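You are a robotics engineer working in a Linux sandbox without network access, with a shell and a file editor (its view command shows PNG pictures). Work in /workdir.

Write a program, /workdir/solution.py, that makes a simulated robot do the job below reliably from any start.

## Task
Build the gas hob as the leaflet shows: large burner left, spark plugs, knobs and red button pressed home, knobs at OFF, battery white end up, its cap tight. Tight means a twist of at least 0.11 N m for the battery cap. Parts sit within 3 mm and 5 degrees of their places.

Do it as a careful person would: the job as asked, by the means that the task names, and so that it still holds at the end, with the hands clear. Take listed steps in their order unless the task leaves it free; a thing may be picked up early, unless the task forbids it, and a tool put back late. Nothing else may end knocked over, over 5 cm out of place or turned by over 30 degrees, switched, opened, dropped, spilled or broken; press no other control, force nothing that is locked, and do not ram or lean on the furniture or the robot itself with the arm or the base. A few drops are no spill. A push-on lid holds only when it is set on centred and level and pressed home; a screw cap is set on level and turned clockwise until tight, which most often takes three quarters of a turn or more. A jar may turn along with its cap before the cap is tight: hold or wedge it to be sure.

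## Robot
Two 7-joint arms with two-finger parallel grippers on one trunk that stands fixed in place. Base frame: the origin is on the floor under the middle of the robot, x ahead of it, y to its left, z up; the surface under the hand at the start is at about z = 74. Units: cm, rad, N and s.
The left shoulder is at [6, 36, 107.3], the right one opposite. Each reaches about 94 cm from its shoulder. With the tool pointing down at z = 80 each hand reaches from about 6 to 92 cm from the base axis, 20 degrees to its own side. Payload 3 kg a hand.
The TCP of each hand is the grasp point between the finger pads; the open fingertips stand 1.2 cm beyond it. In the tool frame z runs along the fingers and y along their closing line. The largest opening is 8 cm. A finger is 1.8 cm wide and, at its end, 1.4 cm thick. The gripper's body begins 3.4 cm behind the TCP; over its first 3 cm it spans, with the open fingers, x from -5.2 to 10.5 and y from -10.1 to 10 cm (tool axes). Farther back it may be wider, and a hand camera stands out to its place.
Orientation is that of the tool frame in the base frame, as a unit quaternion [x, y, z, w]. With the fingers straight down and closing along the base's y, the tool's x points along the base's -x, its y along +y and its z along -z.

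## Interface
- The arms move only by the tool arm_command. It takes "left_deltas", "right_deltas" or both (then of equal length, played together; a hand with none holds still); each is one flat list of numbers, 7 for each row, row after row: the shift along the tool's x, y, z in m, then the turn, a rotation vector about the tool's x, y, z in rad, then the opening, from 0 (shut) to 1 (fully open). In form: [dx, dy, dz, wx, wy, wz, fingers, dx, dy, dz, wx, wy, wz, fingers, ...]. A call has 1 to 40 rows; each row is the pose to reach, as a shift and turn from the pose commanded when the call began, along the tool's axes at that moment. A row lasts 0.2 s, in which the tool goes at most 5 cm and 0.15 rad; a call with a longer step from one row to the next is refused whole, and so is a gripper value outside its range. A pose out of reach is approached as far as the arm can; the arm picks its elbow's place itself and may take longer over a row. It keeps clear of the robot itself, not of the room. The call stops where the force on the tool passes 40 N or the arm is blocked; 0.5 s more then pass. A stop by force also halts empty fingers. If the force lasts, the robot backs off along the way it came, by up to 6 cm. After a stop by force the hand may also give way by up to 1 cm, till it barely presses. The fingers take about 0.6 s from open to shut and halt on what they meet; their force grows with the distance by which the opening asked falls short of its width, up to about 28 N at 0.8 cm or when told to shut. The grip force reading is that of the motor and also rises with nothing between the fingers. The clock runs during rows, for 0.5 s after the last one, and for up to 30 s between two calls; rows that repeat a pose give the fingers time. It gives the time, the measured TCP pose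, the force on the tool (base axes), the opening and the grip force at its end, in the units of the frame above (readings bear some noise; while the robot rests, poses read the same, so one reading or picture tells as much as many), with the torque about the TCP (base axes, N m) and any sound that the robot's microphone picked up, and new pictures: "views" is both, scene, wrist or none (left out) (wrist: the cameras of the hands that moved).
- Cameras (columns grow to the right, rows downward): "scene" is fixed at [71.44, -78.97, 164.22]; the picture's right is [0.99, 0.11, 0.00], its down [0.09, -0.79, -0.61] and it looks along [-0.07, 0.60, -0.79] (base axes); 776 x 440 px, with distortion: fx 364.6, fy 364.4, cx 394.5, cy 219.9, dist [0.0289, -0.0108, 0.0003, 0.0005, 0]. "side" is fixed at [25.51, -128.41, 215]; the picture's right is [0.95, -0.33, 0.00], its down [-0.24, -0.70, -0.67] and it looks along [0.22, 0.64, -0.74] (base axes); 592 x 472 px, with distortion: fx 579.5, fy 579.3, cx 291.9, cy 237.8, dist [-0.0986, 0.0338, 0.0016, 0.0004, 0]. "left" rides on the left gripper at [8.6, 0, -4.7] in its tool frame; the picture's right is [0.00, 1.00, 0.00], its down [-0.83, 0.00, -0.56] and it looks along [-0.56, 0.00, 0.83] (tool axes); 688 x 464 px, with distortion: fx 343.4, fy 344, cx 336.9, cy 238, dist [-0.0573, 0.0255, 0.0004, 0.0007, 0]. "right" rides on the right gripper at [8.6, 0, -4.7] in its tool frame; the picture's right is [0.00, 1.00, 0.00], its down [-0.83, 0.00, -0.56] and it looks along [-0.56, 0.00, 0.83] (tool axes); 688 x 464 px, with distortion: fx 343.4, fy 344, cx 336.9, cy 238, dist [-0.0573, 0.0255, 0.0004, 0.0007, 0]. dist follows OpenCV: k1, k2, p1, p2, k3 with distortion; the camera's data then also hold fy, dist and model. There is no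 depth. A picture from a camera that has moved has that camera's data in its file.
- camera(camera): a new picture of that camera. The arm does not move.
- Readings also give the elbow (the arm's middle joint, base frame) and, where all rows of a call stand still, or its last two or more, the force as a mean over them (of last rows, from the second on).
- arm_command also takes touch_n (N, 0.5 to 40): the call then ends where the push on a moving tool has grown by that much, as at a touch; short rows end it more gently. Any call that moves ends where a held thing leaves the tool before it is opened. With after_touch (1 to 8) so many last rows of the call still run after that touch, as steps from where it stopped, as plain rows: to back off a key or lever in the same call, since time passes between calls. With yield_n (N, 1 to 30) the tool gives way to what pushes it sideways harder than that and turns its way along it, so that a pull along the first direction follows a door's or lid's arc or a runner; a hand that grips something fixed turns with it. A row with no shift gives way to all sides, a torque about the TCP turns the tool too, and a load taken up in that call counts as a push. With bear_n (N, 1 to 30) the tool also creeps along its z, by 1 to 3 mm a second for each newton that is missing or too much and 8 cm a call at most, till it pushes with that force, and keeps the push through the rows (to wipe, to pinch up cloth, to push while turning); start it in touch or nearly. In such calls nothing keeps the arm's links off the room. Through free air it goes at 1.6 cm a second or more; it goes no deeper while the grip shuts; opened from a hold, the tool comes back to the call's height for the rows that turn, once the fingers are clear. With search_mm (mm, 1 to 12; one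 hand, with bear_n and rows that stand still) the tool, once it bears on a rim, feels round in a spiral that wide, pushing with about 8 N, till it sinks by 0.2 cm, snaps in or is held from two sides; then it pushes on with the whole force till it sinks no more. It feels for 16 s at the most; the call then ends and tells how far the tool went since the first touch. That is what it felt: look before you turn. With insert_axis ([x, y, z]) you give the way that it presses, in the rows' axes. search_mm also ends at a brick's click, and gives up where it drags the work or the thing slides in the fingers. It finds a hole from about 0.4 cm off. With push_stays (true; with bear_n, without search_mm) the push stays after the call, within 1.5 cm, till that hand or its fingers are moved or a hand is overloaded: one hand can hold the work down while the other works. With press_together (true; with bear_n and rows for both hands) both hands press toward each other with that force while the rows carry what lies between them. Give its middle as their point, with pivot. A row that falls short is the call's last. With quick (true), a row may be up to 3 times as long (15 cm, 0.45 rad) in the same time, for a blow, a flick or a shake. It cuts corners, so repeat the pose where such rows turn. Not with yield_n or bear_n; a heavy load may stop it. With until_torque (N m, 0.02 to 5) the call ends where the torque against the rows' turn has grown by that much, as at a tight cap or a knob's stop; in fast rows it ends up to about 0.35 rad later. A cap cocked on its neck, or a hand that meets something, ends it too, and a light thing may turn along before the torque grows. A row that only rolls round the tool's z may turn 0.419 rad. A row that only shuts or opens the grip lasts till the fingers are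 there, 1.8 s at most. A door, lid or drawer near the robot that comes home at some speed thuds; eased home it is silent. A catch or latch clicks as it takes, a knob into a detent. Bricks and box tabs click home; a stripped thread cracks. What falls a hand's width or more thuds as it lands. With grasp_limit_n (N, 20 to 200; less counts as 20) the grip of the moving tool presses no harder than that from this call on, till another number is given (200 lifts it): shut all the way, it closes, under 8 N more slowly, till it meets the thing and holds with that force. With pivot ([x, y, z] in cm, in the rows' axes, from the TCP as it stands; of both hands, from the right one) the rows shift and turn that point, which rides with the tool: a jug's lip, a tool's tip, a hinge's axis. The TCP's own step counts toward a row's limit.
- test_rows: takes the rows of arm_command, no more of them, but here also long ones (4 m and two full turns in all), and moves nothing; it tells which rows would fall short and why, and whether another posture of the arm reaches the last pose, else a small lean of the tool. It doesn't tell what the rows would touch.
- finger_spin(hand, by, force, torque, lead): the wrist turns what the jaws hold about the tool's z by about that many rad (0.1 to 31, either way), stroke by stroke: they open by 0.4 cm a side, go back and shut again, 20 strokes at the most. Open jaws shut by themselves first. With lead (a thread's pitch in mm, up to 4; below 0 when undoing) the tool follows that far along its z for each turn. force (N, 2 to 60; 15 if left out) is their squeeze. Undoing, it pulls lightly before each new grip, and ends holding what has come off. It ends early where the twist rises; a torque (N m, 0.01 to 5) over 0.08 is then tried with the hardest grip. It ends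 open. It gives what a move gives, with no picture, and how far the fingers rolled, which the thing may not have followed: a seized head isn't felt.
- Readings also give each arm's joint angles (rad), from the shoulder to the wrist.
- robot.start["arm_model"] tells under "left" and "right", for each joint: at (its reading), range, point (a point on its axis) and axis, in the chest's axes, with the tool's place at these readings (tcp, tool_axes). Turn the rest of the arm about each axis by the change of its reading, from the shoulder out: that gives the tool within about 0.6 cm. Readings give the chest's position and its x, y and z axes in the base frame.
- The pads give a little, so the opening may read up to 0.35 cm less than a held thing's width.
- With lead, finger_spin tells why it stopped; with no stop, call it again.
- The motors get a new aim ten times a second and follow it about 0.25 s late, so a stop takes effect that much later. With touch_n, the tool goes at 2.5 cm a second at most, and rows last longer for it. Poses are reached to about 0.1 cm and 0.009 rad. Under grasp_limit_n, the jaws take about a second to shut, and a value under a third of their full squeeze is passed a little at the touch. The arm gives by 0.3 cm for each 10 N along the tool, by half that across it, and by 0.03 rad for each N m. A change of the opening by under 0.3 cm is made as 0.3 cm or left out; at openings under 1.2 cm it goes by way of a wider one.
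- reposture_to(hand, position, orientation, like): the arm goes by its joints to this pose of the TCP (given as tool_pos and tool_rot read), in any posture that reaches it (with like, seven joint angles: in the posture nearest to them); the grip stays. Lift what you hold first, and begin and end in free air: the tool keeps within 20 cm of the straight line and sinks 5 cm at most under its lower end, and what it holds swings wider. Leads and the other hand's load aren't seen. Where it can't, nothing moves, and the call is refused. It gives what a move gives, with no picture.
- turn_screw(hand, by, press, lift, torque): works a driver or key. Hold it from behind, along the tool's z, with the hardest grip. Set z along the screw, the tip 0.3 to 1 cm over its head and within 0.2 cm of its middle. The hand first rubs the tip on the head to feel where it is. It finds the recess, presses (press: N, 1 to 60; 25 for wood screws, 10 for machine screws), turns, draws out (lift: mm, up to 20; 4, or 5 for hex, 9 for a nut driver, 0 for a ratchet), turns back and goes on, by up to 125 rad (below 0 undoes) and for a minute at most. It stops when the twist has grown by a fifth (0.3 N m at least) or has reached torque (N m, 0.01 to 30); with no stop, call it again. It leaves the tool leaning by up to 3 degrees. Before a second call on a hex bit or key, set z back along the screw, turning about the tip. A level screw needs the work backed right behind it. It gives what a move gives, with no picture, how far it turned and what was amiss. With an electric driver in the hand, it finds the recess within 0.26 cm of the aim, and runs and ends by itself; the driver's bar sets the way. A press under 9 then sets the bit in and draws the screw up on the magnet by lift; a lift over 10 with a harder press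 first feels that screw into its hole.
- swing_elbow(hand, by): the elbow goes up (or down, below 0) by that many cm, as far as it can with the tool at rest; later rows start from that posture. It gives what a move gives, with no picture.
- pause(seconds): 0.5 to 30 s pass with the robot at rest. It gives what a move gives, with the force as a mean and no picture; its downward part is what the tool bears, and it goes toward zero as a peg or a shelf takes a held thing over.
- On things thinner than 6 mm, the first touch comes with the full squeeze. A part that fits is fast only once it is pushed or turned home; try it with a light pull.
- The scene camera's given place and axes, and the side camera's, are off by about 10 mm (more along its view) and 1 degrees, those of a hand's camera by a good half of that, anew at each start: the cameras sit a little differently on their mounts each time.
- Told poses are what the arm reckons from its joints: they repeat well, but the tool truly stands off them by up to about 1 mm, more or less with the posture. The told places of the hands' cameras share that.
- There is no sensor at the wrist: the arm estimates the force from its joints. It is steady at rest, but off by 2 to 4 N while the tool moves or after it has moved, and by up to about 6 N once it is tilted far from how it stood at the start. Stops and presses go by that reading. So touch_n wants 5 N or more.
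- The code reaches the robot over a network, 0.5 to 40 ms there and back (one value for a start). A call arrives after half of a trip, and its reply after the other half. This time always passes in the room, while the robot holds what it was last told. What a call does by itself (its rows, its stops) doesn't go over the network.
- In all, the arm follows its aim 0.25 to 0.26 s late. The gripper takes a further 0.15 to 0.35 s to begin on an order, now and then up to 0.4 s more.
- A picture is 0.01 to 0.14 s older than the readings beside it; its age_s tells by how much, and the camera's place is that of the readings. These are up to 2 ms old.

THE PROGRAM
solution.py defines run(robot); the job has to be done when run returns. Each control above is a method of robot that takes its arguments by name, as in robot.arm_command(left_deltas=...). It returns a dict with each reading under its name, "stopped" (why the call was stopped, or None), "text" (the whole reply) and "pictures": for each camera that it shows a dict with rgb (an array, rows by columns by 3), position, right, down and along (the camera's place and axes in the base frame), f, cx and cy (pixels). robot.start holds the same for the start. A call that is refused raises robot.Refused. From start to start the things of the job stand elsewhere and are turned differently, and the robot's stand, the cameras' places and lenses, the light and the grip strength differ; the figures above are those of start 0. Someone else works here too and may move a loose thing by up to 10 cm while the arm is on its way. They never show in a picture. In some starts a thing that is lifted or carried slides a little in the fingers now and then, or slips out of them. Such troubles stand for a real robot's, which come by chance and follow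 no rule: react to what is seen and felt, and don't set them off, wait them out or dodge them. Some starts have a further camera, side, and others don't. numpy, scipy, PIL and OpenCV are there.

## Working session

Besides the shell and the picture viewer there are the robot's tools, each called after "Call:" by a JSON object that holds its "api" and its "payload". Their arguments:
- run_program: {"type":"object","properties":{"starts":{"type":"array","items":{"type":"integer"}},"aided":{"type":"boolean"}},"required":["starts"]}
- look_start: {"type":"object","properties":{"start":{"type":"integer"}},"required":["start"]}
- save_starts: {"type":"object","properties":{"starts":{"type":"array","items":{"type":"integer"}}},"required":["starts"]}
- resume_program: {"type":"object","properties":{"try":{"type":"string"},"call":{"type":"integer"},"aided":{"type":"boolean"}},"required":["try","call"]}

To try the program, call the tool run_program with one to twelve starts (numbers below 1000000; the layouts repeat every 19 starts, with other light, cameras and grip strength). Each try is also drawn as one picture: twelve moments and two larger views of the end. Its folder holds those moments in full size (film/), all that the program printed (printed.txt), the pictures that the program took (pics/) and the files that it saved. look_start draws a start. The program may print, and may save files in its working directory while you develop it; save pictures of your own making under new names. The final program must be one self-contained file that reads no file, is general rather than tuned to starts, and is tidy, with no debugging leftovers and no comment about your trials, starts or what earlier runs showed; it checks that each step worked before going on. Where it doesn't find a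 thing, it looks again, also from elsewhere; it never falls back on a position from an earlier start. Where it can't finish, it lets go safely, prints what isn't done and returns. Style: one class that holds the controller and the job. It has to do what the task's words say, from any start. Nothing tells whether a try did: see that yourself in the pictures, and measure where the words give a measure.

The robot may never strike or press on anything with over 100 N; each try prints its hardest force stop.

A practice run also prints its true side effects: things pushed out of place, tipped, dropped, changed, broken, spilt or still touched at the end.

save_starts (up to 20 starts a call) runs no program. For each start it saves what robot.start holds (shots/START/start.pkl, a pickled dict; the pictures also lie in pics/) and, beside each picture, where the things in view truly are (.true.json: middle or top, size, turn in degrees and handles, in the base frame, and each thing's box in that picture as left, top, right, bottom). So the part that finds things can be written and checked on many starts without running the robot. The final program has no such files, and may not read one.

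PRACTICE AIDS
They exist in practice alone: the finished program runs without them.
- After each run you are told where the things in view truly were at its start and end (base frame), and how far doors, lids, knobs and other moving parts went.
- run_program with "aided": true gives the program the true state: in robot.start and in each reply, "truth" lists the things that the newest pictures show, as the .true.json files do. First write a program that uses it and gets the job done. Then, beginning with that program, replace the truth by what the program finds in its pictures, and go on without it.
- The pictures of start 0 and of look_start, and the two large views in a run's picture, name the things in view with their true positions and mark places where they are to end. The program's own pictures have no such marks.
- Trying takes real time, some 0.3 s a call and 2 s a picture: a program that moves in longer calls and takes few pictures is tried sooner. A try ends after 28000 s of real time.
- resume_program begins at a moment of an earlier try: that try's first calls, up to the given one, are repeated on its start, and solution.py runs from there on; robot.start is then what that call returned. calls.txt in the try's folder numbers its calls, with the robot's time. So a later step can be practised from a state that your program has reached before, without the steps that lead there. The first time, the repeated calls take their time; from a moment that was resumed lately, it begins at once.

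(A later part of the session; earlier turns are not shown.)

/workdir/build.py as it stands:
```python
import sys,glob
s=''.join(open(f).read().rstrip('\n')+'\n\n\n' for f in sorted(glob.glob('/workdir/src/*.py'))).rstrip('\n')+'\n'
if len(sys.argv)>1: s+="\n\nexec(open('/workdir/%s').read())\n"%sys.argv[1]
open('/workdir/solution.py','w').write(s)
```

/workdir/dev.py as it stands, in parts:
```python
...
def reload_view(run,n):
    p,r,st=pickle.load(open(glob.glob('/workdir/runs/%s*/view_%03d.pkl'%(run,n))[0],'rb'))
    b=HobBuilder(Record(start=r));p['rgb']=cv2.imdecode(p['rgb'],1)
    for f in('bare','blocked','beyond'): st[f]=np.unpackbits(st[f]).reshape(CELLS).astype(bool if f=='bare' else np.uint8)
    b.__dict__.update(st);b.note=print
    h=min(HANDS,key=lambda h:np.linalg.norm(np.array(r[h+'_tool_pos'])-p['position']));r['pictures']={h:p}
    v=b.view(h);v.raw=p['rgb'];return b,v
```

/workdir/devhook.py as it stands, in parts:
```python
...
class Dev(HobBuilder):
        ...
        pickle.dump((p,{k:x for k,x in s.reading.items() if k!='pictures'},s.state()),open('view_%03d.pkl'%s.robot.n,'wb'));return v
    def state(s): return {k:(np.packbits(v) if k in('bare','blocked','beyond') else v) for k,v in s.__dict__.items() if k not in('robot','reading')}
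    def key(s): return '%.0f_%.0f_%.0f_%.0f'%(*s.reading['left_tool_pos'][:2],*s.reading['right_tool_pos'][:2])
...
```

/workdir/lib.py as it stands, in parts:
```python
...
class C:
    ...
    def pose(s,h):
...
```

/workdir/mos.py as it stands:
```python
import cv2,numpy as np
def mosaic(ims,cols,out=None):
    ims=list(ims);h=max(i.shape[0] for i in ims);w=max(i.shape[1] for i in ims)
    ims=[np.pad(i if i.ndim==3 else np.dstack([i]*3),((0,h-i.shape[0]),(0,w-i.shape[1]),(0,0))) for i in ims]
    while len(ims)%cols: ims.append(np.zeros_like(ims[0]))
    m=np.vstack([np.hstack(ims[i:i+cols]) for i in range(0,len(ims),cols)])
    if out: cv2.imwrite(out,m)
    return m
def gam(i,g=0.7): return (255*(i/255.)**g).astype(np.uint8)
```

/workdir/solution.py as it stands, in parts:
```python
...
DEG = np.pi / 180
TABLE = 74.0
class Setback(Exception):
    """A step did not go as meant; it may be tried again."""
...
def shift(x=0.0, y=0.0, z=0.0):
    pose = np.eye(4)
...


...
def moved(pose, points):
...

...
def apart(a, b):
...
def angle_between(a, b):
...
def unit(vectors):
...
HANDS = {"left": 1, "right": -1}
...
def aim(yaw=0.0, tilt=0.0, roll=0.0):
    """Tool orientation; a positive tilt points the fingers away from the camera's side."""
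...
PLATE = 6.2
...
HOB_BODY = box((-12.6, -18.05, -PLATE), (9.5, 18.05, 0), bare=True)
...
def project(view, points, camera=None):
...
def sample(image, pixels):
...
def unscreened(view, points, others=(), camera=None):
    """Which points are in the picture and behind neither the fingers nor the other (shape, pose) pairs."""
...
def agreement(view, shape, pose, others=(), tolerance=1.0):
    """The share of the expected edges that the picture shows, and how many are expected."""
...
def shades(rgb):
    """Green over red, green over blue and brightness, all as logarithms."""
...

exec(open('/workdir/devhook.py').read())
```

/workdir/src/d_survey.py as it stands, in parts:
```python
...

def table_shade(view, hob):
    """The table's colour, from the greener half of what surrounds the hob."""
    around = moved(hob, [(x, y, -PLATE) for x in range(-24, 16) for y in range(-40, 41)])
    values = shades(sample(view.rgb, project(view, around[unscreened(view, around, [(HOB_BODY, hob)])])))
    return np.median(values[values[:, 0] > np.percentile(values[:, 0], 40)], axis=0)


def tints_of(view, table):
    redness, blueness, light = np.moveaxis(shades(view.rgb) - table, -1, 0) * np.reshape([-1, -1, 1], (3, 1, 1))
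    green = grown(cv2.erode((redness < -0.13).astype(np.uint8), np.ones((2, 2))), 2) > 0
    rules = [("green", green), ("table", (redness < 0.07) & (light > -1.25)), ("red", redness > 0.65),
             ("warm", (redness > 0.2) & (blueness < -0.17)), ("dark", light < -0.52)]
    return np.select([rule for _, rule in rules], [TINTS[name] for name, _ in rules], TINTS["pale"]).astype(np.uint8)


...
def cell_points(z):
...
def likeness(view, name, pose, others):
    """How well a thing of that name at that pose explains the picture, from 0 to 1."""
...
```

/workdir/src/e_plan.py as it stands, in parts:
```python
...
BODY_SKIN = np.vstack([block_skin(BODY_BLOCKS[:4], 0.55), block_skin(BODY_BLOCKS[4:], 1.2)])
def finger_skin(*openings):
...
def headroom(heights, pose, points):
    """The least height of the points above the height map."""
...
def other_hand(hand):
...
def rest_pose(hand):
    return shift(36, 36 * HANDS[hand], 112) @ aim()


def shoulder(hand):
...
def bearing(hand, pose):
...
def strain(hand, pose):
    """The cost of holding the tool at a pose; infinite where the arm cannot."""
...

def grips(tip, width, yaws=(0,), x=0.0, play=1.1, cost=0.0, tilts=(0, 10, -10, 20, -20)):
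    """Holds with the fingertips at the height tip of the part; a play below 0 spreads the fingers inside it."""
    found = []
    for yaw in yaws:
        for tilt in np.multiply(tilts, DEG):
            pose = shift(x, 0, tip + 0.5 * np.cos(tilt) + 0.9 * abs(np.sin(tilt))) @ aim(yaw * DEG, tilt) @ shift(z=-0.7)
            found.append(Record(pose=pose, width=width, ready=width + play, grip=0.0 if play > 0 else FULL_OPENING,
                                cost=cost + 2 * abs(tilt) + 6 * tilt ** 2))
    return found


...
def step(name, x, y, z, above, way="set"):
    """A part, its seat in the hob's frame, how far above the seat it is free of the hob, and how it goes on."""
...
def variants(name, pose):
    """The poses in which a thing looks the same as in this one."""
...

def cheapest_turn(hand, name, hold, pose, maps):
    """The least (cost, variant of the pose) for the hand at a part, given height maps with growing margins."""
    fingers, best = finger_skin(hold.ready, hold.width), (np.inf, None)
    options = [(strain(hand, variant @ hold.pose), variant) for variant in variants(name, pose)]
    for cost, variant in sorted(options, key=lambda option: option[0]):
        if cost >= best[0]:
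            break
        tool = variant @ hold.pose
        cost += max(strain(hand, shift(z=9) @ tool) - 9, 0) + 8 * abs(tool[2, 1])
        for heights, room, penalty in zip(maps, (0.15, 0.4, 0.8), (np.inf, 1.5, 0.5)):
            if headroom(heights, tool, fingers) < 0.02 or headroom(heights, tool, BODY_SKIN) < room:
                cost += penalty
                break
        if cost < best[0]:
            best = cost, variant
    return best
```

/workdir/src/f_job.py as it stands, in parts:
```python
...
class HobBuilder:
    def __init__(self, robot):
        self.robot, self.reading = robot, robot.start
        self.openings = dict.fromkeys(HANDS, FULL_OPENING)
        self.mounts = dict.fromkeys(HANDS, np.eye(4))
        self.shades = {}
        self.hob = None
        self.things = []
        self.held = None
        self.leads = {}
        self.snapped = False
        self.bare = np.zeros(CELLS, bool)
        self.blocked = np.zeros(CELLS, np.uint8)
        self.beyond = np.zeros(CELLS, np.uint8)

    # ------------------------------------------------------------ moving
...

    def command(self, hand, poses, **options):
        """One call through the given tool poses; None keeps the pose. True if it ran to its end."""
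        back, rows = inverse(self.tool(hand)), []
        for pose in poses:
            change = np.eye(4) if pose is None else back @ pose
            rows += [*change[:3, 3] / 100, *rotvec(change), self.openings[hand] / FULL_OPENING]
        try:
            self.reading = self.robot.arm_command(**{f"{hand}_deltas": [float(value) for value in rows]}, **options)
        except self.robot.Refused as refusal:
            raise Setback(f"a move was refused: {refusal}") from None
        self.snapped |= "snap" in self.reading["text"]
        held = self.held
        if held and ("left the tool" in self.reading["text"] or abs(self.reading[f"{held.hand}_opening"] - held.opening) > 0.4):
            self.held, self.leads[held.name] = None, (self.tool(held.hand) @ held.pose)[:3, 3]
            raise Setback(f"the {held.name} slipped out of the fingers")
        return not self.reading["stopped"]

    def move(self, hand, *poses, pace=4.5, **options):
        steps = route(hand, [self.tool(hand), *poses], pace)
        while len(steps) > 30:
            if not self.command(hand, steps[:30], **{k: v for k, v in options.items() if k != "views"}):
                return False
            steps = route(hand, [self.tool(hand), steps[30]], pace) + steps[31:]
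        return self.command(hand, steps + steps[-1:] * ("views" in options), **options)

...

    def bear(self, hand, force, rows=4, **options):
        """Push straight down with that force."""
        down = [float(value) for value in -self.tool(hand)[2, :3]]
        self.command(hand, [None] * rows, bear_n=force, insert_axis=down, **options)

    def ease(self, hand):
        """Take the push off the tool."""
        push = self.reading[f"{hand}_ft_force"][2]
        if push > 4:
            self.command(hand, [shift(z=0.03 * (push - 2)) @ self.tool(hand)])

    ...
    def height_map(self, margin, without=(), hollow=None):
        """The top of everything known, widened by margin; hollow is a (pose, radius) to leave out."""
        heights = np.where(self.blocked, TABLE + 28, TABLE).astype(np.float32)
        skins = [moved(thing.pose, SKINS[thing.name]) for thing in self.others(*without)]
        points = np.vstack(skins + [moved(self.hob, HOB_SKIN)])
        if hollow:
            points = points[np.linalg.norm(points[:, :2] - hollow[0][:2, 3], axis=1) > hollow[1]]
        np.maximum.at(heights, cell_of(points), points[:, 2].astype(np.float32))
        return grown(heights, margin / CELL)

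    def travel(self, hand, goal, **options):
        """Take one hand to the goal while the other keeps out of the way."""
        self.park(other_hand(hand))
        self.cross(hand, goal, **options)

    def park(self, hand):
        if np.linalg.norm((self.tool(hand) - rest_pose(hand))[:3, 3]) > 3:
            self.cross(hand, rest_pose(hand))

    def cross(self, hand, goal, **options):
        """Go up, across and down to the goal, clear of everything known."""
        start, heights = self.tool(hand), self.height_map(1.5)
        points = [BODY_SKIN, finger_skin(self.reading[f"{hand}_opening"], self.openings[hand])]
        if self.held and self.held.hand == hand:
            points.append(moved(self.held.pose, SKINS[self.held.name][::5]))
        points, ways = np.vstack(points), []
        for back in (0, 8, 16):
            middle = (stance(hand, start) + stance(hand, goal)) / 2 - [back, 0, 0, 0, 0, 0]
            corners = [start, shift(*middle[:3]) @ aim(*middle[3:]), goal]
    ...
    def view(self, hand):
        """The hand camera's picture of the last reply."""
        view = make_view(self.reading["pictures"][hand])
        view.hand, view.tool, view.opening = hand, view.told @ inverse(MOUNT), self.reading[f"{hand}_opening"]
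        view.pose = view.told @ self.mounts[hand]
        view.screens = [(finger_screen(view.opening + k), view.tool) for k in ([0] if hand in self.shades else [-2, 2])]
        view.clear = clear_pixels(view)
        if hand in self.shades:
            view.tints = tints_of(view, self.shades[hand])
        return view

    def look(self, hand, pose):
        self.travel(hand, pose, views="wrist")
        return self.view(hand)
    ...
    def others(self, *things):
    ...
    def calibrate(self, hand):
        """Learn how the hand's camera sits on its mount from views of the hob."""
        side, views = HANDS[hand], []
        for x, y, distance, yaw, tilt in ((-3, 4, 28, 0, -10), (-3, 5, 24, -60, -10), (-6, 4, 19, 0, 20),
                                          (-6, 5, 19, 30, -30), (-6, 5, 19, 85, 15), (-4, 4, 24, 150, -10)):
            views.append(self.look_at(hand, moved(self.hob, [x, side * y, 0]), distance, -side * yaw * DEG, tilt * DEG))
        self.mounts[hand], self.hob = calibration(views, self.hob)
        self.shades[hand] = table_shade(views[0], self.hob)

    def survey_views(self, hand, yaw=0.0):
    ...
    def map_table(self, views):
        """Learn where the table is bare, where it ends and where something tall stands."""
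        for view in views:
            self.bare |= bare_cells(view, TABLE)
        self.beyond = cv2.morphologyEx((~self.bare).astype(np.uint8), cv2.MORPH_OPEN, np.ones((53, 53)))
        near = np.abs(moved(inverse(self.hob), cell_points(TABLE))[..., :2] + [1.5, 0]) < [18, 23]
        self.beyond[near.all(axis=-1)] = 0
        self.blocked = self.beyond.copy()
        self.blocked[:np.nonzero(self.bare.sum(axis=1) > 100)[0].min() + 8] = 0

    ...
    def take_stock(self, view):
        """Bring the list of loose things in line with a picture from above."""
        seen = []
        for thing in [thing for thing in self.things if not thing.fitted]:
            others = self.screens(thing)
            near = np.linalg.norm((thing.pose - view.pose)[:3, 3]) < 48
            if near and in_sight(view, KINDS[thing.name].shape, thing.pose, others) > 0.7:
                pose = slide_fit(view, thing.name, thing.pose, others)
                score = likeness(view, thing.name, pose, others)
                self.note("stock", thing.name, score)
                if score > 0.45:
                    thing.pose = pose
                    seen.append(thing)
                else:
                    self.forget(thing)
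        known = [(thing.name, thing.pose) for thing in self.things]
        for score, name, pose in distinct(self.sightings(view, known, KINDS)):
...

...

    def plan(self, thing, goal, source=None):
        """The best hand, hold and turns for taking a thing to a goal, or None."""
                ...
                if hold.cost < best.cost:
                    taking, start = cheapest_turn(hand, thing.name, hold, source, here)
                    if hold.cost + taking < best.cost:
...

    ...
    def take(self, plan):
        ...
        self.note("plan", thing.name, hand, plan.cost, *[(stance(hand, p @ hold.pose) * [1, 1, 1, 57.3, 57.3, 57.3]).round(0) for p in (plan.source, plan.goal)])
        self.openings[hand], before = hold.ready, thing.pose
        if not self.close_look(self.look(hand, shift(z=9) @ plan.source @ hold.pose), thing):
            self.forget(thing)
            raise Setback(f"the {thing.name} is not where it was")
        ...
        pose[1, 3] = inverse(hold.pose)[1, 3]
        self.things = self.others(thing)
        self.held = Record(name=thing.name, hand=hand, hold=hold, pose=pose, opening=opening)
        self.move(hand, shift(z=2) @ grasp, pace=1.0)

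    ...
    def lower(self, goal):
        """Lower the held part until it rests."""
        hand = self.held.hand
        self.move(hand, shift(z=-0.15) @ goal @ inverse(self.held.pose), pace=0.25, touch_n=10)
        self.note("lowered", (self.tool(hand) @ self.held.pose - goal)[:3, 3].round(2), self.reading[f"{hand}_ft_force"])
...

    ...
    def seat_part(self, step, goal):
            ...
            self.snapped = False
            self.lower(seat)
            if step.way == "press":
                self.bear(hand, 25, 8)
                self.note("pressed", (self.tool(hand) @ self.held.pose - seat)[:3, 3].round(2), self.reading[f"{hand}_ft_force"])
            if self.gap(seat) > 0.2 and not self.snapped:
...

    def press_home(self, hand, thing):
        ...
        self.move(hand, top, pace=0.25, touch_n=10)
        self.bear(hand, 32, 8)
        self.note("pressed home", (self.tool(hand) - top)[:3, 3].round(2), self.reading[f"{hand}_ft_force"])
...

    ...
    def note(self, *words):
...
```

View /workdir/runs/022_start23/film.png

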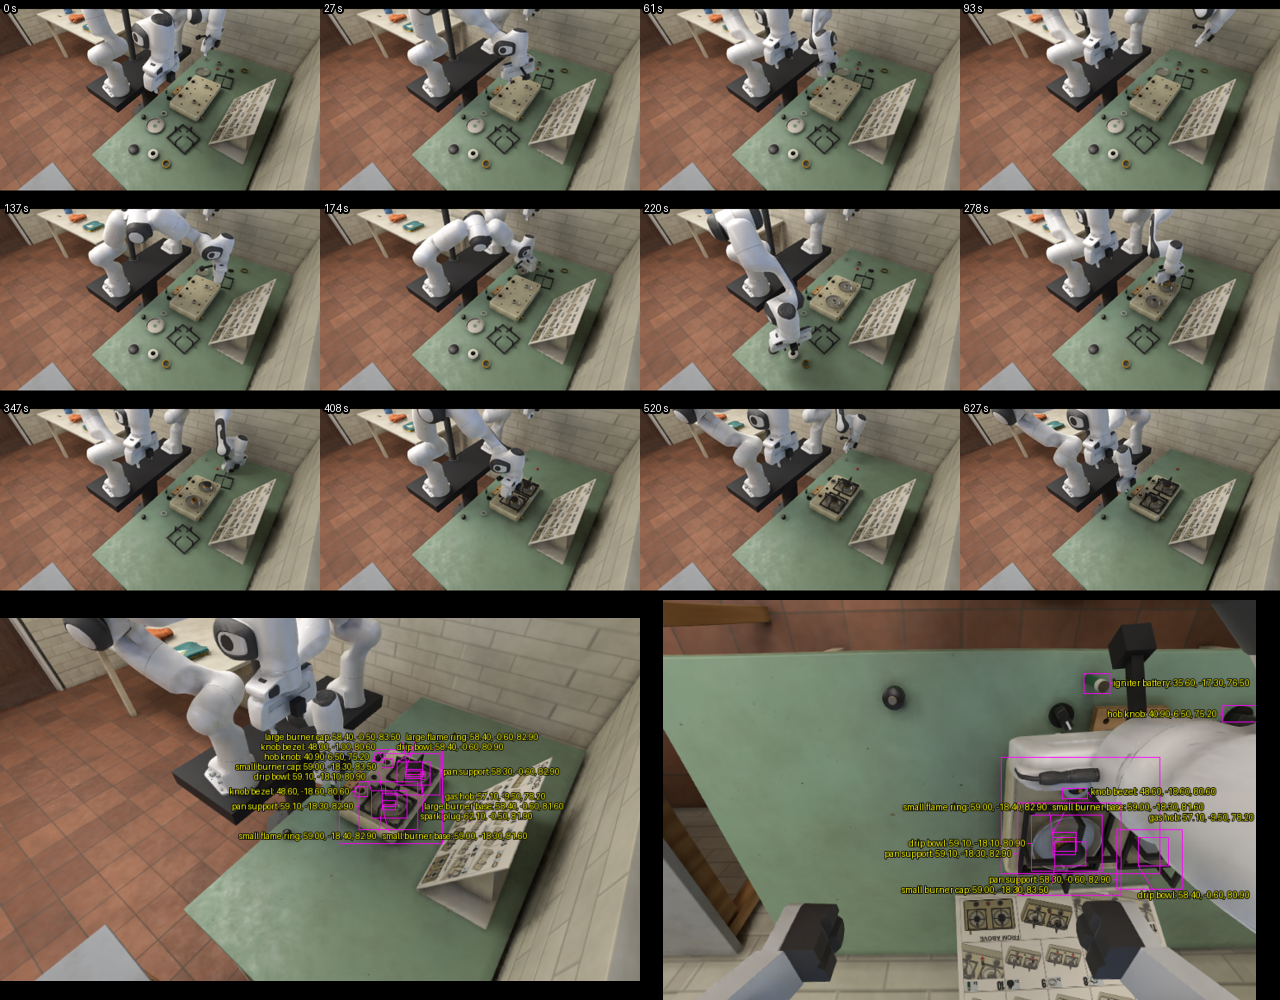

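```bash
cd /workdir; python3 - <<'E'
p='src/f_job.py';s=open(p).read()
def rep(a,b,cnt=1):
    global s
    assert s.count(a)>=1,a
    s=s.replace(a,b)
rep('''        self.leads = {}
''','''        self.leads = {}
        self.tried = []
''')
rep('''    def command(self, hand, poses, **options):''','''    def call(self, control, **arguments):
        """Use one of the robot's controls and notice what happened meanwhile. True if it ran to its end."""
        try:
            self.reading = getattr(self.robot, control)(**arguments)
        except self.robot.Refused as refusal:
            raise Setback(f"a move was refused: {refusal}") from None
        held, text = self.held, self.reading["text"]
        self.snapped |= "snap" in text
        if held and ("left the tool" in text or abs(self.reading[f"{held.hand}_opening"] - held.opening) > 0.4):
            self.held, self.leads[held.name] = None, (self.tool(held.hand) @ held.pose)[:3, 3]
            raise Setback(f"the {held.name} slipped out of the fingers")
        return not self.reading["stopped"]

    def command(self, hand, poses, **options):''')
a=s.index('''        try:
            self.reading = self.robot.arm_command''');b=s.index('    def move(')
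s=s[:a]+'''        return self.call("arm_command", **{f"{hand}_deltas": [float(value) for value in rows]}, **options)

'''+s[b:]
rep('"""One call through the given tool poses; None keeps the pose. True if it ran to its end."""','"""One call through the given tool poses; None keeps the pose."""')
a=s.index('    def bear(');b=s.index('    def ease(')
s=s[:a]+'''    def bear(self, hand, *forces, **options):
        """Push straight down with each force in turn, making up for the arm's outward give; ends at a snap."""
        start = self.tool(hand)
        outward = unit((start[:3, 3] - shoulder(hand)) * [1, 1, 0])
        for force in forces:
            here, more = self.tool(hand), force - max(self.reading[f"{hand}_ft_force"][2], 0)
            goal = shift(*(start - here)[:3, 3] * [1, 1, 0] - 0.012 * more * outward) @ here
            down = [float(value) for value in -here[2, :3]]
            self.command(hand, [None if options else goal] * 5, bear_n=force, insert_axis=down, **options)
            self.note("bear", force, (self.tool(hand) - start)[:3, 3].round(2), self.reading[f"{hand}_ft_force"])
            if self.snapped:
                break

'''+s[b:]
rep('''        heights = np.where(self.blocked, TABLE + 28, TABLE).astype(np.float32)
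''','''        heights = (TABLE + self.blocked).astype(np.float32)
''')
rep('''        self.blocked = self.beyond.copy()
''','''        aside = np.abs(cell_points(TABLE)[..., 1] - self.hob[1, 3]) > 60
        self.blocked = (self.beyond * np.where(aside, 70, 28)).astype(np.uint8)
''')
rep('''            self.cross(hand, rest_pose(hand))

''','''            self.cross(hand, rest_pose(hand))
        self.raise_elbow(hand)

    def raise_elbow(self, hand):
        """Keep the elbow from sagging sideways, where it could meet the room or the trunk."""
        way, (x, y, _) = bearing(hand, self.tool(hand)), self.reading[f"{hand}_elbow"] - shoulder(hand)
        if abs(y * np.cos(way) - x * np.sin(way)) > 6:
            self.call("swing_elbow", hand=hand, by=15)
            self.note("elbow", hand, y * np.cos(way) - x * np.sin(way), self.reading[f"{hand}_elbow"])

''')
rep('''        self.park(other_hand(hand))
        self.cross(hand, goal, **options)
''','''        self.park(other_hand(hand))
        if not self.held:
            self.raise_elbow(hand)
        self.cross(hand, goal, **options)
''')
rep('''        if hand in self.shades:
            view.tints = tints_of(view, self.shades[hand])
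        return view
''','''        if hand in self.shades:
            known = cell_points(TABLE)[::6, ::6][self.bare[::6, ::6]]
            known = known[np.linalg.norm(known - view.pose[:3, 3], axis=1) < 45]
            view.tints = tints_of(view, table_shade(view, known, self.hob, self.shades[hand]))
        return view
''')
rep('''        self.shades[hand] = table_shade(views[0], self.hob)
''','''        around = moved(self.hob, [(x, y, -PLATE) for x in range(-24, 16) for y in range(-40, 41)])
        self.shades[hand] = table_shade(views[0], around, self.hob, np.zeros(3))
''')
rep('''        score = likeness(view, thing.name, pose, others)
        self.note("close look"''','''        score = agreement(view, shape, pose, others, 1.5)[0]
        self.note("close look"''')
rep('''        if score > 0.45:
            thing.pose = pose
        return score > 0.45
''','''        if score > 0.5:
            thing.pose = pose
        return score > 0.5
''')
rep("cheapest_turn(","self.cheapest_turn(")
rep('''    def plan(self, thing, goal, source=None):''','''    def cheapest_turn(self, hand, name, hold, pose, maps):
        """The least (cost, variant of the pose) for the hand at a part; what was tried in vain costs more."""
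        fingers, best = finger_skin(hold.ready, hold.width), (np.inf, None)
        options = [(strain(hand, variant @ hold.pose), variant) for variant in variants(name, pose)]
        for cost, variant in sorted(options, key=lambda option: option[0]):
            if cost >= best[0]:
                break
            tool = variant @ hold.pose
            cost += 8 * abs(tool[2, 1]) + max(strain(hand, shift(z=9) @ tool) - 9, 0)
            cost += sum(1.5 for pose in self.tried if apart(pose, tool) < 2 and angle_between(pose, tool) < 35 * DEG)
            for heights, room, penalty in zip(maps, (0.15, 0.4, 0.8), (np.inf, 1.5, 0.5)):
                if headroom(heights, tool, fingers) < 0.02 or headroom(heights, tool, BODY_SKIN) < room:
                    cost += penalty
                    break
            if cost < best[0]:
                best = cost, variant
        return best

    def plan(self, thing, goal, source=None):''')
rep('''        self.openings[hand], before = hold.ready, thing.pose
''','''        self.openings[hand], before = hold.ready, thing.pose
        self.tried.append(plan.source @ hold.pose)
''')
rep('''        self.things = self.others(thing)
        self.held = Record''','''        self.things, self.tried = self.others(thing), []
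        self.held = Record''')
rep('''            self.snapped = False
            self.lower(seat)
            if step.way == "press":
                self.bear(hand, 25, 8)
''','''            self.lower(seat)
            if step.way == "press":
                self.bear(hand, 12, 20, 26, 30)
''')
rep('''        hand = self.held.hand
        self.move(hand, shift(z=-0.15)''','''        hand, self.snapped = self.held.hand, False
        self.move(hand, shift(z=-0.15)''')
rep("self.bear(hand, 32, 8)","self.bear(hand, 12, 22, 30, 30)")
open(p,'w').write(s)

p='src/e_plan.py';s=open(p).read()
s=s[:s.index('def cheapest_turn')].rstrip('\n')+'\n'
rep("shift(36, 36 * HANDS[hand], 112) @ aim()","shift(35, 41 * HANDS[hand], 113) @ aim()")
rep("tilts=(0, 10, -10, 20, -20))","tilts=(0, 10, -10, 20, -20, 30, -30, -40))")
open(p,'w').write(s)

p='src/d_survey.py';s=open(p).read()
a=s.index('def table_shade');b=s.index('def tints_of')
s=s[:a]+'''def table_shade(view, points, hob, default):
    """The table's colour in this picture, from the greener half of the given points on it."""
    points = points[unscreened(view, points, [(HOB_BODY, hob)])] if len(points) else points
    if len(points) < 40:
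        return default
    values = shades(sample(view.rgb, project(view, points)))
    return np.median(values[values[:, 0] >= np.percentile(values[:, 0], 40)], axis=0)


'''+s[b:]
open(p,'w').write(s)

p='devhook.py';s=open(p).read()
s=s.replace("if k in('bare','blocked','beyond')","if k in('bare','beyond')").replace("for f in('bare','blocked','beyond')","for f in('bare','beyond')")
open(p,'w').write(s)
p='dev.py';s=open(p).read()
s=s.replace("for f in('bare','blocked','beyond')","for f in('bare','beyond')")
open(p,'w').write(s)
E
python3 build.py devhook.py; python3 -c "
exec(open('/workdir/solution.py').read())"; df -h /workdir | tail -1; du -sh runs
```

```text
/dev/vda        252G  2.2G   79G   3% /
731M	runs
```

Call:
{"api": "run_program", "payload": {"starts": [21,22,23]}}

```text
start 21: the program ran to its end; ended at 965 s after 389 calls; force stops 0; side effects: none; picture: runs/023_start21/film.png
truly, at the start (base frame, cm): gas hob middle [64.1, 4.2, 78.2], turned -84.0 degrees; drip bowl middle [49.7, 30.9, 74.7], turned 3.0 degrees; large burner base middle [61.0, -39.0, 75.2], turned 172.0 degrees; large flame ring middle [74.1, 45.8, 74.5], turned -144.0 degrees; large burner cap middle [49.7, -45.3, 74.6], turned 151.0 degrees; pan support middle [65.5, 32.6, 76.7], turned -93.0 degrees; knob bezel middle [46.6, -11.1, 74.4], turned 98.0 degrees; drip bowl middle [42.9, -26.5, 74.7], turned -127.0 degrees; small burner base middle [80.3, 32.5, 75.2], turned 147.0 degrees; small flame ring middle [79.1, -36.5, 74.5], turned -132.0 degrees; small burner cap middle [61.6, 60.9, 74.6], turned -157.0 degrees; pan support middle [65.8, -24.1, 76.7], turned -92.0 degrees; knob bezel middle [40.6, -8.3, 74.4], turned 179.0 degrees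; igniter battery middle [40.1, 16.7, 76.5], turned -61.0 degrees; spark plug middle [46.7, 8.3, 76.1], turned -90.0 degrees; hob knob middle [41.1, 8.2, 75.2], turned 113.0 degrees
truly, at the end (base frame, cm): gas hob middle [64.1, 4.2, 78.2], turned -84.0 degrees; drip bowl middle [64.8, 13.1, 80.9], turned -83.0 degrees; large burner base middle [64.8, 13.1, 81.6], turned -151.0 degrees; large flame ring middle [64.8, 13.1, 82.9], turned 178.0 degrees; large burner cap middle [64.8, 13.2, 83.5], turned -158.0 degrees; pan support middle [64.7, 13.2, 82.9], turned -83.0 degrees; knob bezel middle [56.4, -5.6, 80.6], turned 89.0 degrees; drip bowl middle [66.8, -4.4, 80.9], turned -83.0 degrees; small burner base middle [66.7, -4.4, 81.6], turned 139.0 degrees; small flame ring middle [66.7, -4.3, 82.9], turned -111.0 degrees; small burner cap middle [66.8, -4.3, 83.5], turned 134.0 degrees; pan support middle [66.7, -4.4, 82.9], turned -83.0 degrees; knob bezel middle [54.4, 11.9, 80.6], turned 171.0 degrees; igniter battery middle [55.3, 3.2, 78.9], turned -42.0 degrees; hob knob middle [56.4, -5.5, 82.3], turned -84.0 degrees; spark plug middle [70.4, -3.9, 81.9], turned -99.0 degrees
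Setback: the battery does not sit right
Setback: the battery was not found
Setback: the battery was not found
Setback: the battery was not found
Setback: the battery was not found
Setback: the battery was not found
Setback: the battery was not found
Setback: the battery was not found
GAVE UP at 16 the battery was not found

start 22: the program ran to its end; ended at 1010 s after 416 calls; force stops 0; side effects: none; picture: runs/023_start22/film.png
truly, at the start (base frame, cm): gas hob middle [72.1, -15.4, 78.2], turned -81.0 degrees; drip bowl middle [53.3, 17.9, 74.7], turned 174.0 degrees; large burner base middle [79.1, -59.2, 75.2], turned -159.0 degrees; large flame ring middle [64.7, 34.4, 74.5], turned 91.0 degrees; large burner cap middle [59.2, -55.7, 74.6], turned -104.0 degrees; pan support middle [74.2, 19.0, 76.7], turned -99.0 degrees; knob bezel middle [51.0, 5.3, 74.4], turned -171.0 degrees; drip bowl middle [54.3, -43.1, 74.7], turned 3.0 degrees; small burner base middle [80.8, 35.6, 75.2], turned 50.0 degrees; small flame ring middle [88.0, -57.5, 74.5], turned 92.0 degrees; small burner cap middle [55.3, 32.8, 74.6], turned 50.0 degrees; pan support middle [73.3, -44.7, 76.7], turned -94.0 degrees; knob bezel middle [51.3, -68.5, 74.4], turned -150.0 degrees; igniter battery middle [50.7, -15.6, 76.5], turned -177.0 degrees; spark plug middle [54.2, -3.7, 76.1], turned -96.0 degrees; hob knob middle [46.0, -6.5, 75.2], turned -10.0 degrees
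truly, at the end (base frame, cm): gas hob middle [72.1, -15.4, 78.2], turned -81.0 degrees; drip bowl middle [75.0, -23.8, 80.9], turned -81.0 degrees; large burner base middle [72.4, -6.5, 81.6], turned -121.0 degrees; large flame ring middle [72.5, -6.5, 82.9], turned 58.0 degrees; large burner cap middle [72.5, -6.5, 83.5], turned -66.0 degrees; pan support middle [75.1, -23.9, 82.9], turned -172.0 degrees; knob bezel middle [62.1, -8.1, 80.6], turned -162.0 degrees; drip bowl middle [72.4, -6.5, 80.9], turned -81.0 degrees; small burner base middle [75.1, -23.9, 81.6], turned -1.0 degrees; small flame ring middle [75.0, -24.0, 82.9], turned 101.0 degrees; small burner cap middle [75.0, -23.9, 83.5], turned 149.0 degrees; pan support middle [72.3, -6.5, 82.9], turned -81.0 degrees; knob bezel middle [64.8, -25.5, 80.6], turned -111.0 degrees; igniter battery middle [63.3, -16.8, 78.9], turned 161.0 degrees; hob knob middle [62.1, -8.1, 82.3], turned -82.0 degrees; hob knob middle [64.7, -25.4, 82.3], turned -81.0 degrees
Setback: the large flame ring was missed
Setback: the battery does not sit right
Setback: the battery was not found
Setback: the battery was not found
Setback: the battery was not found
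Setback: the battery was not found
Setback: the battery was not found
Setback: the battery was not found
Setback: the battery was not found
GAVE UP at 16 the battery was not found

start 23: the program did not end by itself; ended at 369 s after 166 calls; force stops 1, the hardest at 40 N; side effects: hob grid l is still touched; picture: runs/023_start23/film.png
truly, at the start (base frame, cm): gas hob middle [57.1, -9.5, 78.2], turned -88.0 degrees; drip bowl middle [44.9, 20.2, 74.7], turned -18.0 degrees; large burner base middle [59.1, -59.4, 75.2], turned -25.0 degrees; large flame ring middle [71.5, 42.6, 74.5], turned -78.0 degrees; large burner cap middle [48.5, -63.7, 74.6], turned -33.0 degrees; pan support middle [63.2, 19.7, 76.7], turned -77.0 degrees; knob bezel middle [38.3, 39.3, 74.4], turned 172.0 degrees; drip bowl middle [47.8, -44.6, 74.7], turned -1.0 degrees; small burner base middle [50.5, 38.8, 75.2], turned -126.0 degrees; small flame ring middle [67.6, -59.0, 74.5], turned 133.0 degrees; small burner cap middle [62.7, 35.9, 74.6], turned 86.0 degrees; pan support middle [66.4, -40.9, 76.7], turned 171.0 degrees; knob bezel middle [46.3, -33.9, 74.4], turned -25.0 degrees; igniter battery middle [35.6, -17.3, 76.5], turned 113.0 degrees; spark plug middle [40.9, -6.8, 76.1], turned -88.0 degrees; hob knob middle [40.9, 6.5, 75.2], turned -6.0 degrees
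truly, at the end (base frame, cm): gas hob middle [57.1, -9.5, 78.2], turned -88.0 degrees; drip bowl middle [58.4, -0.6, 80.9], turned -88.0 degrees; large burner base middle [58.4, -0.7, 81.6], turned 33.0 degrees; large flame ring middle [58.5, -0.6, 82.9], turned -106.0 degrees; large burner cap middle [58.5, -0.6, 83.5], turned 29.0 degrees; pan support middle [58.3, -0.7, 85.5], turned -88.0 degrees; knob bezel middle [38.3, 39.3, 74.4], turned 172.0 degrees; drip bowl middle [59.1, -18.1, 80.9], turned -88.0 degrees; small burner base middle [59.0, -18.3, 81.6], turned -168.0 degrees; small flame ring middle [59.0, -18.3, 82.9], turned 165.0 degrees; small burner cap middle [59.0, -18.3, 83.5], turned 73.0 degrees; pan support middle [66.4, -40.9, 76.7], turned 171.0 degrees; knob bezel middle [46.3, -33.9, 74.4], turned -25.0 degrees; igniter battery middle [35.6, -17.3, 76.5], turned 113.0 degrees; spark plug middle [62.1, -0.5, 81.9], turned -88.0 degrees; hob knob middle [40.9, 6.5, 75.2], turned -6.0 degrees
```

```bash
cd /workdir; cat > lg.py <<'E'
import sys,re,glob
# brief log: only unusual lines
for d in sorted(glob.glob('/workdir/runs/%s*'%sys.argv[1])):
    print('-----',d.split('/')[-1]);step=''
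    try: print(''.join(l for l in open(d+'/printed.txt') if not l.startswith('Setback'))[-900:],end='')
    except: pass
    out=[];last=None
    for l in open(d+'/log.txt'):
        l=re.sub(r"'insert_axis': \[[^]]*\]",'',l.rstrip());l=re.sub(r'; the commanded pose.*','',l)
        if '=====' in l: step=l;continue
        f=[float(x) for x in re.findall(r'-?\d+\.\d*',l)];odd=False
        w=l.split()[1] if len(l.split())>1 else ''
        if 'close look' in l: odd=f[0]<.65 or max(map(abs,f[1:3]))>.4
        elif w=='held': odd=f[1]<.65 or max(map(abs,f[2:5]))>.2 or max(map(abs,f[5:8]))>4
        elif w=='hob': odd=f[0]<.6 or max(map(abs,f[1:3]))>.3
        elif w=='lowered': odd=f[2]>.2
        elif w=='check': odd=f[0]<.7 or max(map(abs,f[1:4]))>.17 or max(map(abs,f[4:7]))>2
        elif w=='plan': odd=f[0]>3.5
        elif w in('stock',): odd=f[0]<.6
        elif w in('bear','pressed','opened','gripped','borne','stroke','elbow'): odd='pressed home' in l
        elif 'heard: snap' in l or 'changed by as much' in l or 'torque grew' in l or l.endswith('missing []'): odd=False
        else: odd=True
        if odd:
            if step!=last: out.append(step);last=step
            out.append(l[:190])
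    print('\n'.join(out[:int(sys.argv[2]) if len(sys.argv)>2 else 45]));print('last:',step)
E
python3 lg.py 023; tail -12 runs/023_start23/log.txt | cut -c1-250
```

```text
----- 023_start21
GAVE UP at 16 the battery was not found
#132 ===== 8 large burner cap wall 330
#143 check 0.77 [-0.01 -0.01  0.07] [ 0.5 -2.4  0. ]
#235 ===== 16 battery wall 565
#245 check 0.38 [-0.05  0.   -0.02] [-0.1 -1.2 -0. ]
#245 SETBACK the battery does not sit right
#247 stock block 0.5
#264 sighted spark plug 0.62 [ 81.6 -13.6  74.4] 1.57
#264 SETBACK the battery was not found
#267 stock block 0.5
#282 SETBACK the battery was not found
#285 stock block 0.5
#304 SETBACK the battery was not found
#309 stock block 0.5
#325 sighted spark plug 0.61 [ 81.7 -10.9  74.4] 1.57
#325 SETBACK the battery was not found
#329 stock block 0.5
#345 SETBACK the battery was not found
#349 stock block 0.5
#365 sighted spark plug 0.66 [ 81.1 -16.4  74. ] 0.0
#365 sighted bezel 0.6 [ 83.1 -12.4  74. ] 0.0
#365 SETBACK the battery was not found
#369 stock block 0.51
#389 SETBACK the battery was not found
last: #235 ===== 16 battery wall 565
----- 023_start22
GAVE UP at 16 the battery was not found
#25 ===== 0 spark plug wall 119
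#33 hob 0.47 289 [-0.09  0.07  0.  ] 0.11
#111 ===== 6 large flame ring wall 318
#117 SETBACK the large flame ring was missed
#118 sighted large flame ring 1.05 [70.  34.9 74. ] 0.0
#131 ===== 7 small flame ring wall 358
#131 plan small flame ring right 6.49 [ 88. -57.  76. 135. -30.   0.] [ 75. -24.  84. 144. -30.   0.]
#140 hob 0.49 218 [-0.08  0.04  0.  ] 0.23
#144 ===== 8 large burner cap wall 385
#153 hob 0.55 180 [ 0.01  0.09 -0.  ] 0.07
#157 ===== 9 small burner cap wall 408
#157 plan small burner cap right 6.47 [ 55.  33.  76. 210. -30.   0.] [ 75. -24.  85. -51. -30.   0.]
#159 close look 0.64 [0.21 0.29 0.  ] 0.0
#166 held 0.36 0.98 [-0.29  0.03 -0.21] [-0.  -0.6 -0.2]
#186 ===== 11 pan support wall 461
#201 plan pan support right 3.78 [58. 31. 80. 90. 30.  0.] [ 72. -24.  86.   9.  30.   0.]
#224 ===== 13 bezel wall 530
#232 hob 0.48 283 [-0.07  0.06 -0.  ] 0.01
#263 ===== 16 battery wall 629
#275 check 0.42 [-0.03 -0.03 -0.02] [ 0.7 -0.6 -0. ]
#275 SETBACK the battery does not sit right
#294 sighted spark plug 0.66 [ 91.7 -32.7  74.4] 1.57
#294 SETBACK the battery was not found
#313 SETBACK the battery was not found
#332 SETBACK the battery was not found
#355 SETBACK the battery was not found
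#377 SETBACK the battery was not found
#396 SETBACK the battery was not found
#416 SETBACK the battery was not found
last: #263 ===== 16 battery wall 629
----- 023_start23
#76 ===== 3 drip bowl wall 207
   #85 arm_command {} stopped in row 1 (right hand): the force on the tool passed its limit at 40 N (the readings are from after the stop)
#148 ===== 9 small burner cap wall 368
#160 check 0.78 [-0.02 -0.07  0.08] [-0.1 -2.8 -0. ]
last: #160 ===== 10 pan support wall 393
#150 close look 0.86 [0.04 0.2  0.  ] 0.0
#153 gripped 4.48 [-0.01  0.01  0.03] [1.3, -0.1, 1.7]
#155 held 0.8 0.8 [0.08 0.01 0.03] [-0.   0.2 -0. ]
#155 hob 0.86 229 [ 0.04  0.03 -0.  ] -0.04
#157 lowered [0.01 0.07 0.06] [-1.3, 0.2, 5.4]
#159 opened [ 0.05  0.07 -0.06] [-0.2, -1.0, 2.0]
#160 hob 0.84 292 [0.05 0.02 0.  ] -0.04
#160 check 0.78 [-0.02 -0.07  0.08] [-0.1 -2.8 -0. ]
#160 ===== 10 pan support wall 393
#160 plan pan support left 0.49 [66. 20. 80. 13. -0.  0.] [61. -1. 86.  2. -0.  0.]
#161 close look 0.84 [-0.01  0.18  0.  ] 0.19
#164 gripped 0.57 [-0.   -0.01  0.04] [0.0, -0.1, 1.3]
```

```bash
cd /workdir; cat runs/023_start23/printed.txt; tail -3 runs/023_start23/calls.txt | cut -c1-200; ls runs/023_start23 | tail -4; grep -A14 "===== 3 drip" runs/023_start23/log.txt | cut -c1-200; grep -A14 "===== 6 " runs/023_start22/log.txt | cut -c1-200; grep bear runs/023_start22/log.txt | sed "s/'insert_axis.*\]//" | cut -c1-100; grep elbow runs/023*/log.txt | cut -c1-150; free -m; dmesg 2>/dev/null | tail -3
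python3 - <<'E'
import glob,cv2
from mos import mosaic
F=[]
for r,ns in (('023_start21',(143,245)),('023_start22',(159,166,275)),('023_start23',(160,))):
    for n in ns: F+=glob.glob('runs/%s/show_%03d_*'%(r,n))
mosaic([cv2.imread(f) for f in F[:15]],6,'v/a.png')
E
```

```text
164 364.4 s arm_command
165 365.3 s arm_command
166 368.5 s arm_command
view_155.pkl
view_160.pkl
view_161.pkl
view_166.pkl
#76 ===== 3 drip bowl wall 207
#76 plan drip bowl right 0.8 [ 48. -45.  76.  59.  -0.   0.] [ 59. -18.  82. -28.  -0.   0.]
#77 close look 0.95 [-0.03  0.03  0.  ] 0.04
#80 gripped 7.18 [-0.03 -0.03 -0.01] [0.7, -0.8, 1.0]
#82 held 0.9 0.9 [0.02 0.   0.03] [ 0.3 -0.2  0.1]
#82 hob 0.86 124 [0.01 0.15 0.  ] 0.13
#84 lowered [-0.02  0.02  0.  ] [-1.6, -0.3, 3.0]
   #85 arm_command {} stopped in row 1 (right hand): the force on the tool passed its limit at 40 N (the readings are from after the stop); the commanded pose is now the measured one
#85 opened [0.07 0.22 0.05] [-2.3, -0.3, 1.1]
#86 hob 0.86 369 [0.02 0.14 0.  ] 0.1
#86 check 0.91 [0.07 0.06 0.01] [-0.1  0.1 -0.2]
#86 ===== 4 large burner base wall 230
#86 plan large burner base right 1.82 [ 59. -59.  76. -30.  -0.   0.] [58. -1. 82. 32. -0.  0.]
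#87 close look 0.89 [0.   0.04 0.  ] 0.0
#90 gripped 5.24 [-0.02  0.02 -0.01] [0.6, -0.7, -0.4]
#111 ===== 6 large flame ring wall 318
#111 plan large flame ring left 1.15 [65. 34. 75. -0. 10.  0.] [ 72.  -7.  84. -36.  10.   0.]
#113 close look 0.9 [0.06 0.08 0.  ] 0.0
#116 gripped 0.0 [0.04 0.02 0.04] [1.0, 1.0, 2.5]
#117 SETBACK the large flame ring was missed
#118 stock small burner cap 0.81
#118 stock pan support 0.84
#118 sighted large flame ring 1.05 [70.  34.9 74. ] 0.0
#118 plan large flame ring left 1.16 [70. 35. 75.  0. 10. -0.] [ 72.  -7.  84. -36.  10.   0.]
#119 close look 0.91 [0.07 0.05 0.  ] 0.0
#125 gripped 5.51 [-0.03 -0.02 -0.06] [0.6, -0.3, 0.7]
#127 held 0.8 0.8 [0.13 0.02 0.04] [-0.1 -0.1 -0.1]
#127 hob 0.83 326 [ 0.02  0.04 -0.  ] -0.01
#129 lowered [ 0.04  0.01 -0.01] [0.6, 1.3, 3.2]
#130 opened [ 0.06  0.09 -0.13] [1.1, 0.3, 1.4]
#36 bear 12 [-0.01  0.   -0.02] [1.5, -2.3, 11.6]
   #37 arm_command {'bear_n': 20, } heard: snap
#37 bear 20 [-0.04  0.06 -0.11] [-0.4, 0.0, 18.8]
#50 bear 12 [ 0.   -0.01 -0.02] [-0.9, 0.3, 12.4]
   #51 arm_command {'bear_n': 20, } heard: snap
#51 bear 20 [-0.05 -0.05 -0.16] [-1.2, -1.9, 20.0]
#245 bear 12 [-0.02  0.01 -0.03] [0.6, -1.1, 11.9]
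   #246 arm_command {'bear_n': 20, } heard: snap
#246 bear 20 [-0.02 -0.04 -0.13] [0.0, -3.4, 20.3]
#259 bear 12 [ 0.02  0.   -0.01] [-0.9, -0.7, 12.4]
   #260 arm_command {'bear_n': 20, } heard: snap
#260 bear 20 [-0.05 -0.04 -0.09] [-1.8, -3.0, 19.9]
runs/023_start21/log.txt:#8 elbow right -6.52 [25.6, -31.39, 132.99]
runs/023_start21/log.txt:#20 elbow left 6.41 [23.81, 31.1, 134.32]
runs/023_start21/log.txt:#167 elbow left 7.49 [-12.6, 35.91, 134.08]
runs/023_start21/log.txt:#252 elbow left 10.38 [-13.3, 40.61, 133.31]
runs/023_start21/log.txt:#254 elbow left 7.82 [-12.98, 36.08, 133.79]
runs/023_start21/log.txt:#294 elbow right 6.1 [-11.1, -26.89, 133.6]
runs/023_start21/log.txt:#296 elbow right 6.07 [-11.1, -26.89, 133.6]
runs/023_start21/log.txt:#298 elbow right 6.07 [-11.1, -26.89, 133.6]
runs/023_start21/log.txt:#301 elbow right 6.07 [-11.1, -26.89, 133.6]
runs/023_start21/log.txt:#306 elbow right 8.54 [-11.5, -28.81, 133.9]
runs/023_start21/log.txt:#308 elbow left 6.37 [24.8, 30.2, 133.4]
runs/023_start21/log.txt:#318 elbow right 7.04 [-11.79, -29.6, 134.0]
runs/023_start21/log.txt:#328 elbow left 6.7 [24.81, 30.41, 133.41]
runs/023_start21/log.txt:#338 elbow right 7.72 [-11.6, -29.19, 134.01]
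runs/023_start21/log.txt:#348 elbow left 6.51 [24.68, 30.39, 133.49]
runs/023_start21/log.txt:#358 elbow right 8.15 [-11.49, -28.7, 133.91]
runs/023_start21/log.txt:#368 elbow left 6.76 [24.78, 30.59, 133.39]
runs/023_start21/log.txt:#370 elbow left 6.28 [23.51, 27.79, 133.59]
runs/023_start21/log.txt:#379 elbow right 9.41 [-10.8, -26.2, 133.5]
runs/023_start21/log.txt:#381 elbow right 6.79 [-10.8, -26.2, 133.5]
runs/023_start21/log.txt:#383 elbow right 6.8 [-10.8, -26.2, 133.5]
runs/023_start21/log.txt:#386 elbow right 6.81 [-10.8, -26.2, 133.5]
runs/023_start22/log.txt:#3 elbow left 10.62 [-13.1, 40.69, 133.41]
runs/023_start22/log.txt:#5 elbow left 7.86 [-12.9, 36.5, 134.0]
runs/023_start22/log.txt:#10 elbow right -8.16 [26.81, -36.3, 132.4]
runs/023_start22/log.txt:#21 elbow left 8.51 [30.99, 25.79, 125.71]
runs/023_start22/log.txt:#27 elbow left 7.24 [-12.8, 35.5, 134.01]
runs/023_start22/log.txt:#133 elbow left 6.32 [-12.9, 39.1, 133.78]
runs/023_start22/log.txt:#139 elbow left 6.28 [-12.9, 39.1, 133.78]
runs/023_start22/log.txt:#145 elbow left 6.29 [-12.9, 39.1, 133.71]
runs/023_start22/log.txt:#152 elbow left 6.14 [-12.89, 38.98, 133.81]
runs/023_start22/log.txt:#158 elbow left 6.15 [-12.89, 38.98, 133.81]
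runs/023_start22/log.txt:#164 elbow left 6.14 [-12.89, 38.98, 133.81]
runs/023_start22/log.txt:#167 elbow left 6.14 [-12.89, 38.98, 133.81]
runs/023_start22/log.txt:#174 elbow left 6.14 [-12.89, 38.98, 133.81]
runs/023_start22/log.txt:#181 elbow left 6.14 [-12.89, 38.98, 133.81]
runs/023_start22/log.txt:#188 elbow right -11.74 [-12.69, -35.91, 134.11]
runs/023_start22/log.txt:#189 elbow left 6.16 [-12.89, 38.98, 133.81]
runs/023_start22/log.txt:#279 elbow right -8.4 [-13.0, -37.0, 133.79]
runs/023_start22/log.txt:#307 elbow left 6.16 [23.8, 25.8, 132.69]
runs/023_start22/log.txt:#318 elbow left 6.23 [22.99, 26.89, 133.69]
runs/023_start22/log.txt:#336 elbow right -6.53 [-12.5, -33.62, 134.12]
runs/023_start22/log.txt:#338 elbow left 6.48 [23.89, 27.79, 133.3]
runs/023_start22/log.txt:#350 elbow left -6.0 [-11.0, 26.91, 133.7]
runs/023_start22/log.txt:#352 elbow left -6.05 [-11.0, 26.91, 133.7]
runs/023_start22/log.txt:#354 elbow left -6.05 [-11.0, 26.91, 133.7]
runs/023_start22/log.txt:#356 elbow left -6.04 [-11.0, 26.91, 133.7]
runs/023_start22/log.txt:#358 elbow left -6.04 [-11.0, 26.91, 133.7]
runs/023_start22/log.txt:#361 elbow left -6.05 [-11.0, 26.91, 133.7]
runs/023_start22/log.txt:#363 elbow left 8.64 [22.8, 26.59, 133.71]
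runs/023_start22/log.txt:#390 elbow left 7.02 [23.9, 26.29, 132.81]
runs/023_start22/log.txt:#401 elbow left 7.61 [24.3, 28.3, 133.22]
runs/023_start22/log.txt:#410 elbow left 6.35 [23.99, 26.09, 132.7]
runs/023_start23/log.txt:#3 elbow left 8.55 [-12.99, 38.9, 133.71]
runs/023_start23/log.txt:#5 elbow left 6.04 [-12.99, 38.9, 133.71]
runs/023_start23/log.txt:#7 elbow left 6.05 [-12.99, 38.9, 133.71]
runs/023_start23/log.txt:#9 elbow left 6.05 [-12.99, 38.9, 133.71]
runs/023_start23/log.txt:#11 elbow left 6.05 [-12.99, 38.9, 133.71]
runs/023_start23/log.txt:#13 elbow left 6.05 [-12.99, 38.9, 133.71]
runs/023_start23/log.txt:#15 elbow left 6.05 [-12.99, 38.9, 133.71]
runs/023_start23/log.txt:#17 elbow left 6.05 [-12.99, 38.9, 133.71]
runs/023_start23/log.txt:#18 elbow right 8.25 [-1.11, -32.99, 139.0]
runs/023_start23/log.txt:#20 elbow left 6.04 [-12.99, 38.9, 133.71]
runs/023_start23/log.txt:#23 elbow left 6.05 [-12.99, 38.9, 133.71]
runs/023_start23/log.txt:#29 elbow left 6.35 [22.4, 29.89, 134.89]
runs/023_start23/log.txt:#48 elbow right -6.05 [27.79, -27.1, 129.91]
               total        used        free      shared  buff/cache   available
Mem:            3984         313        3385          13         507        3670
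Swap:              0           0           0
```

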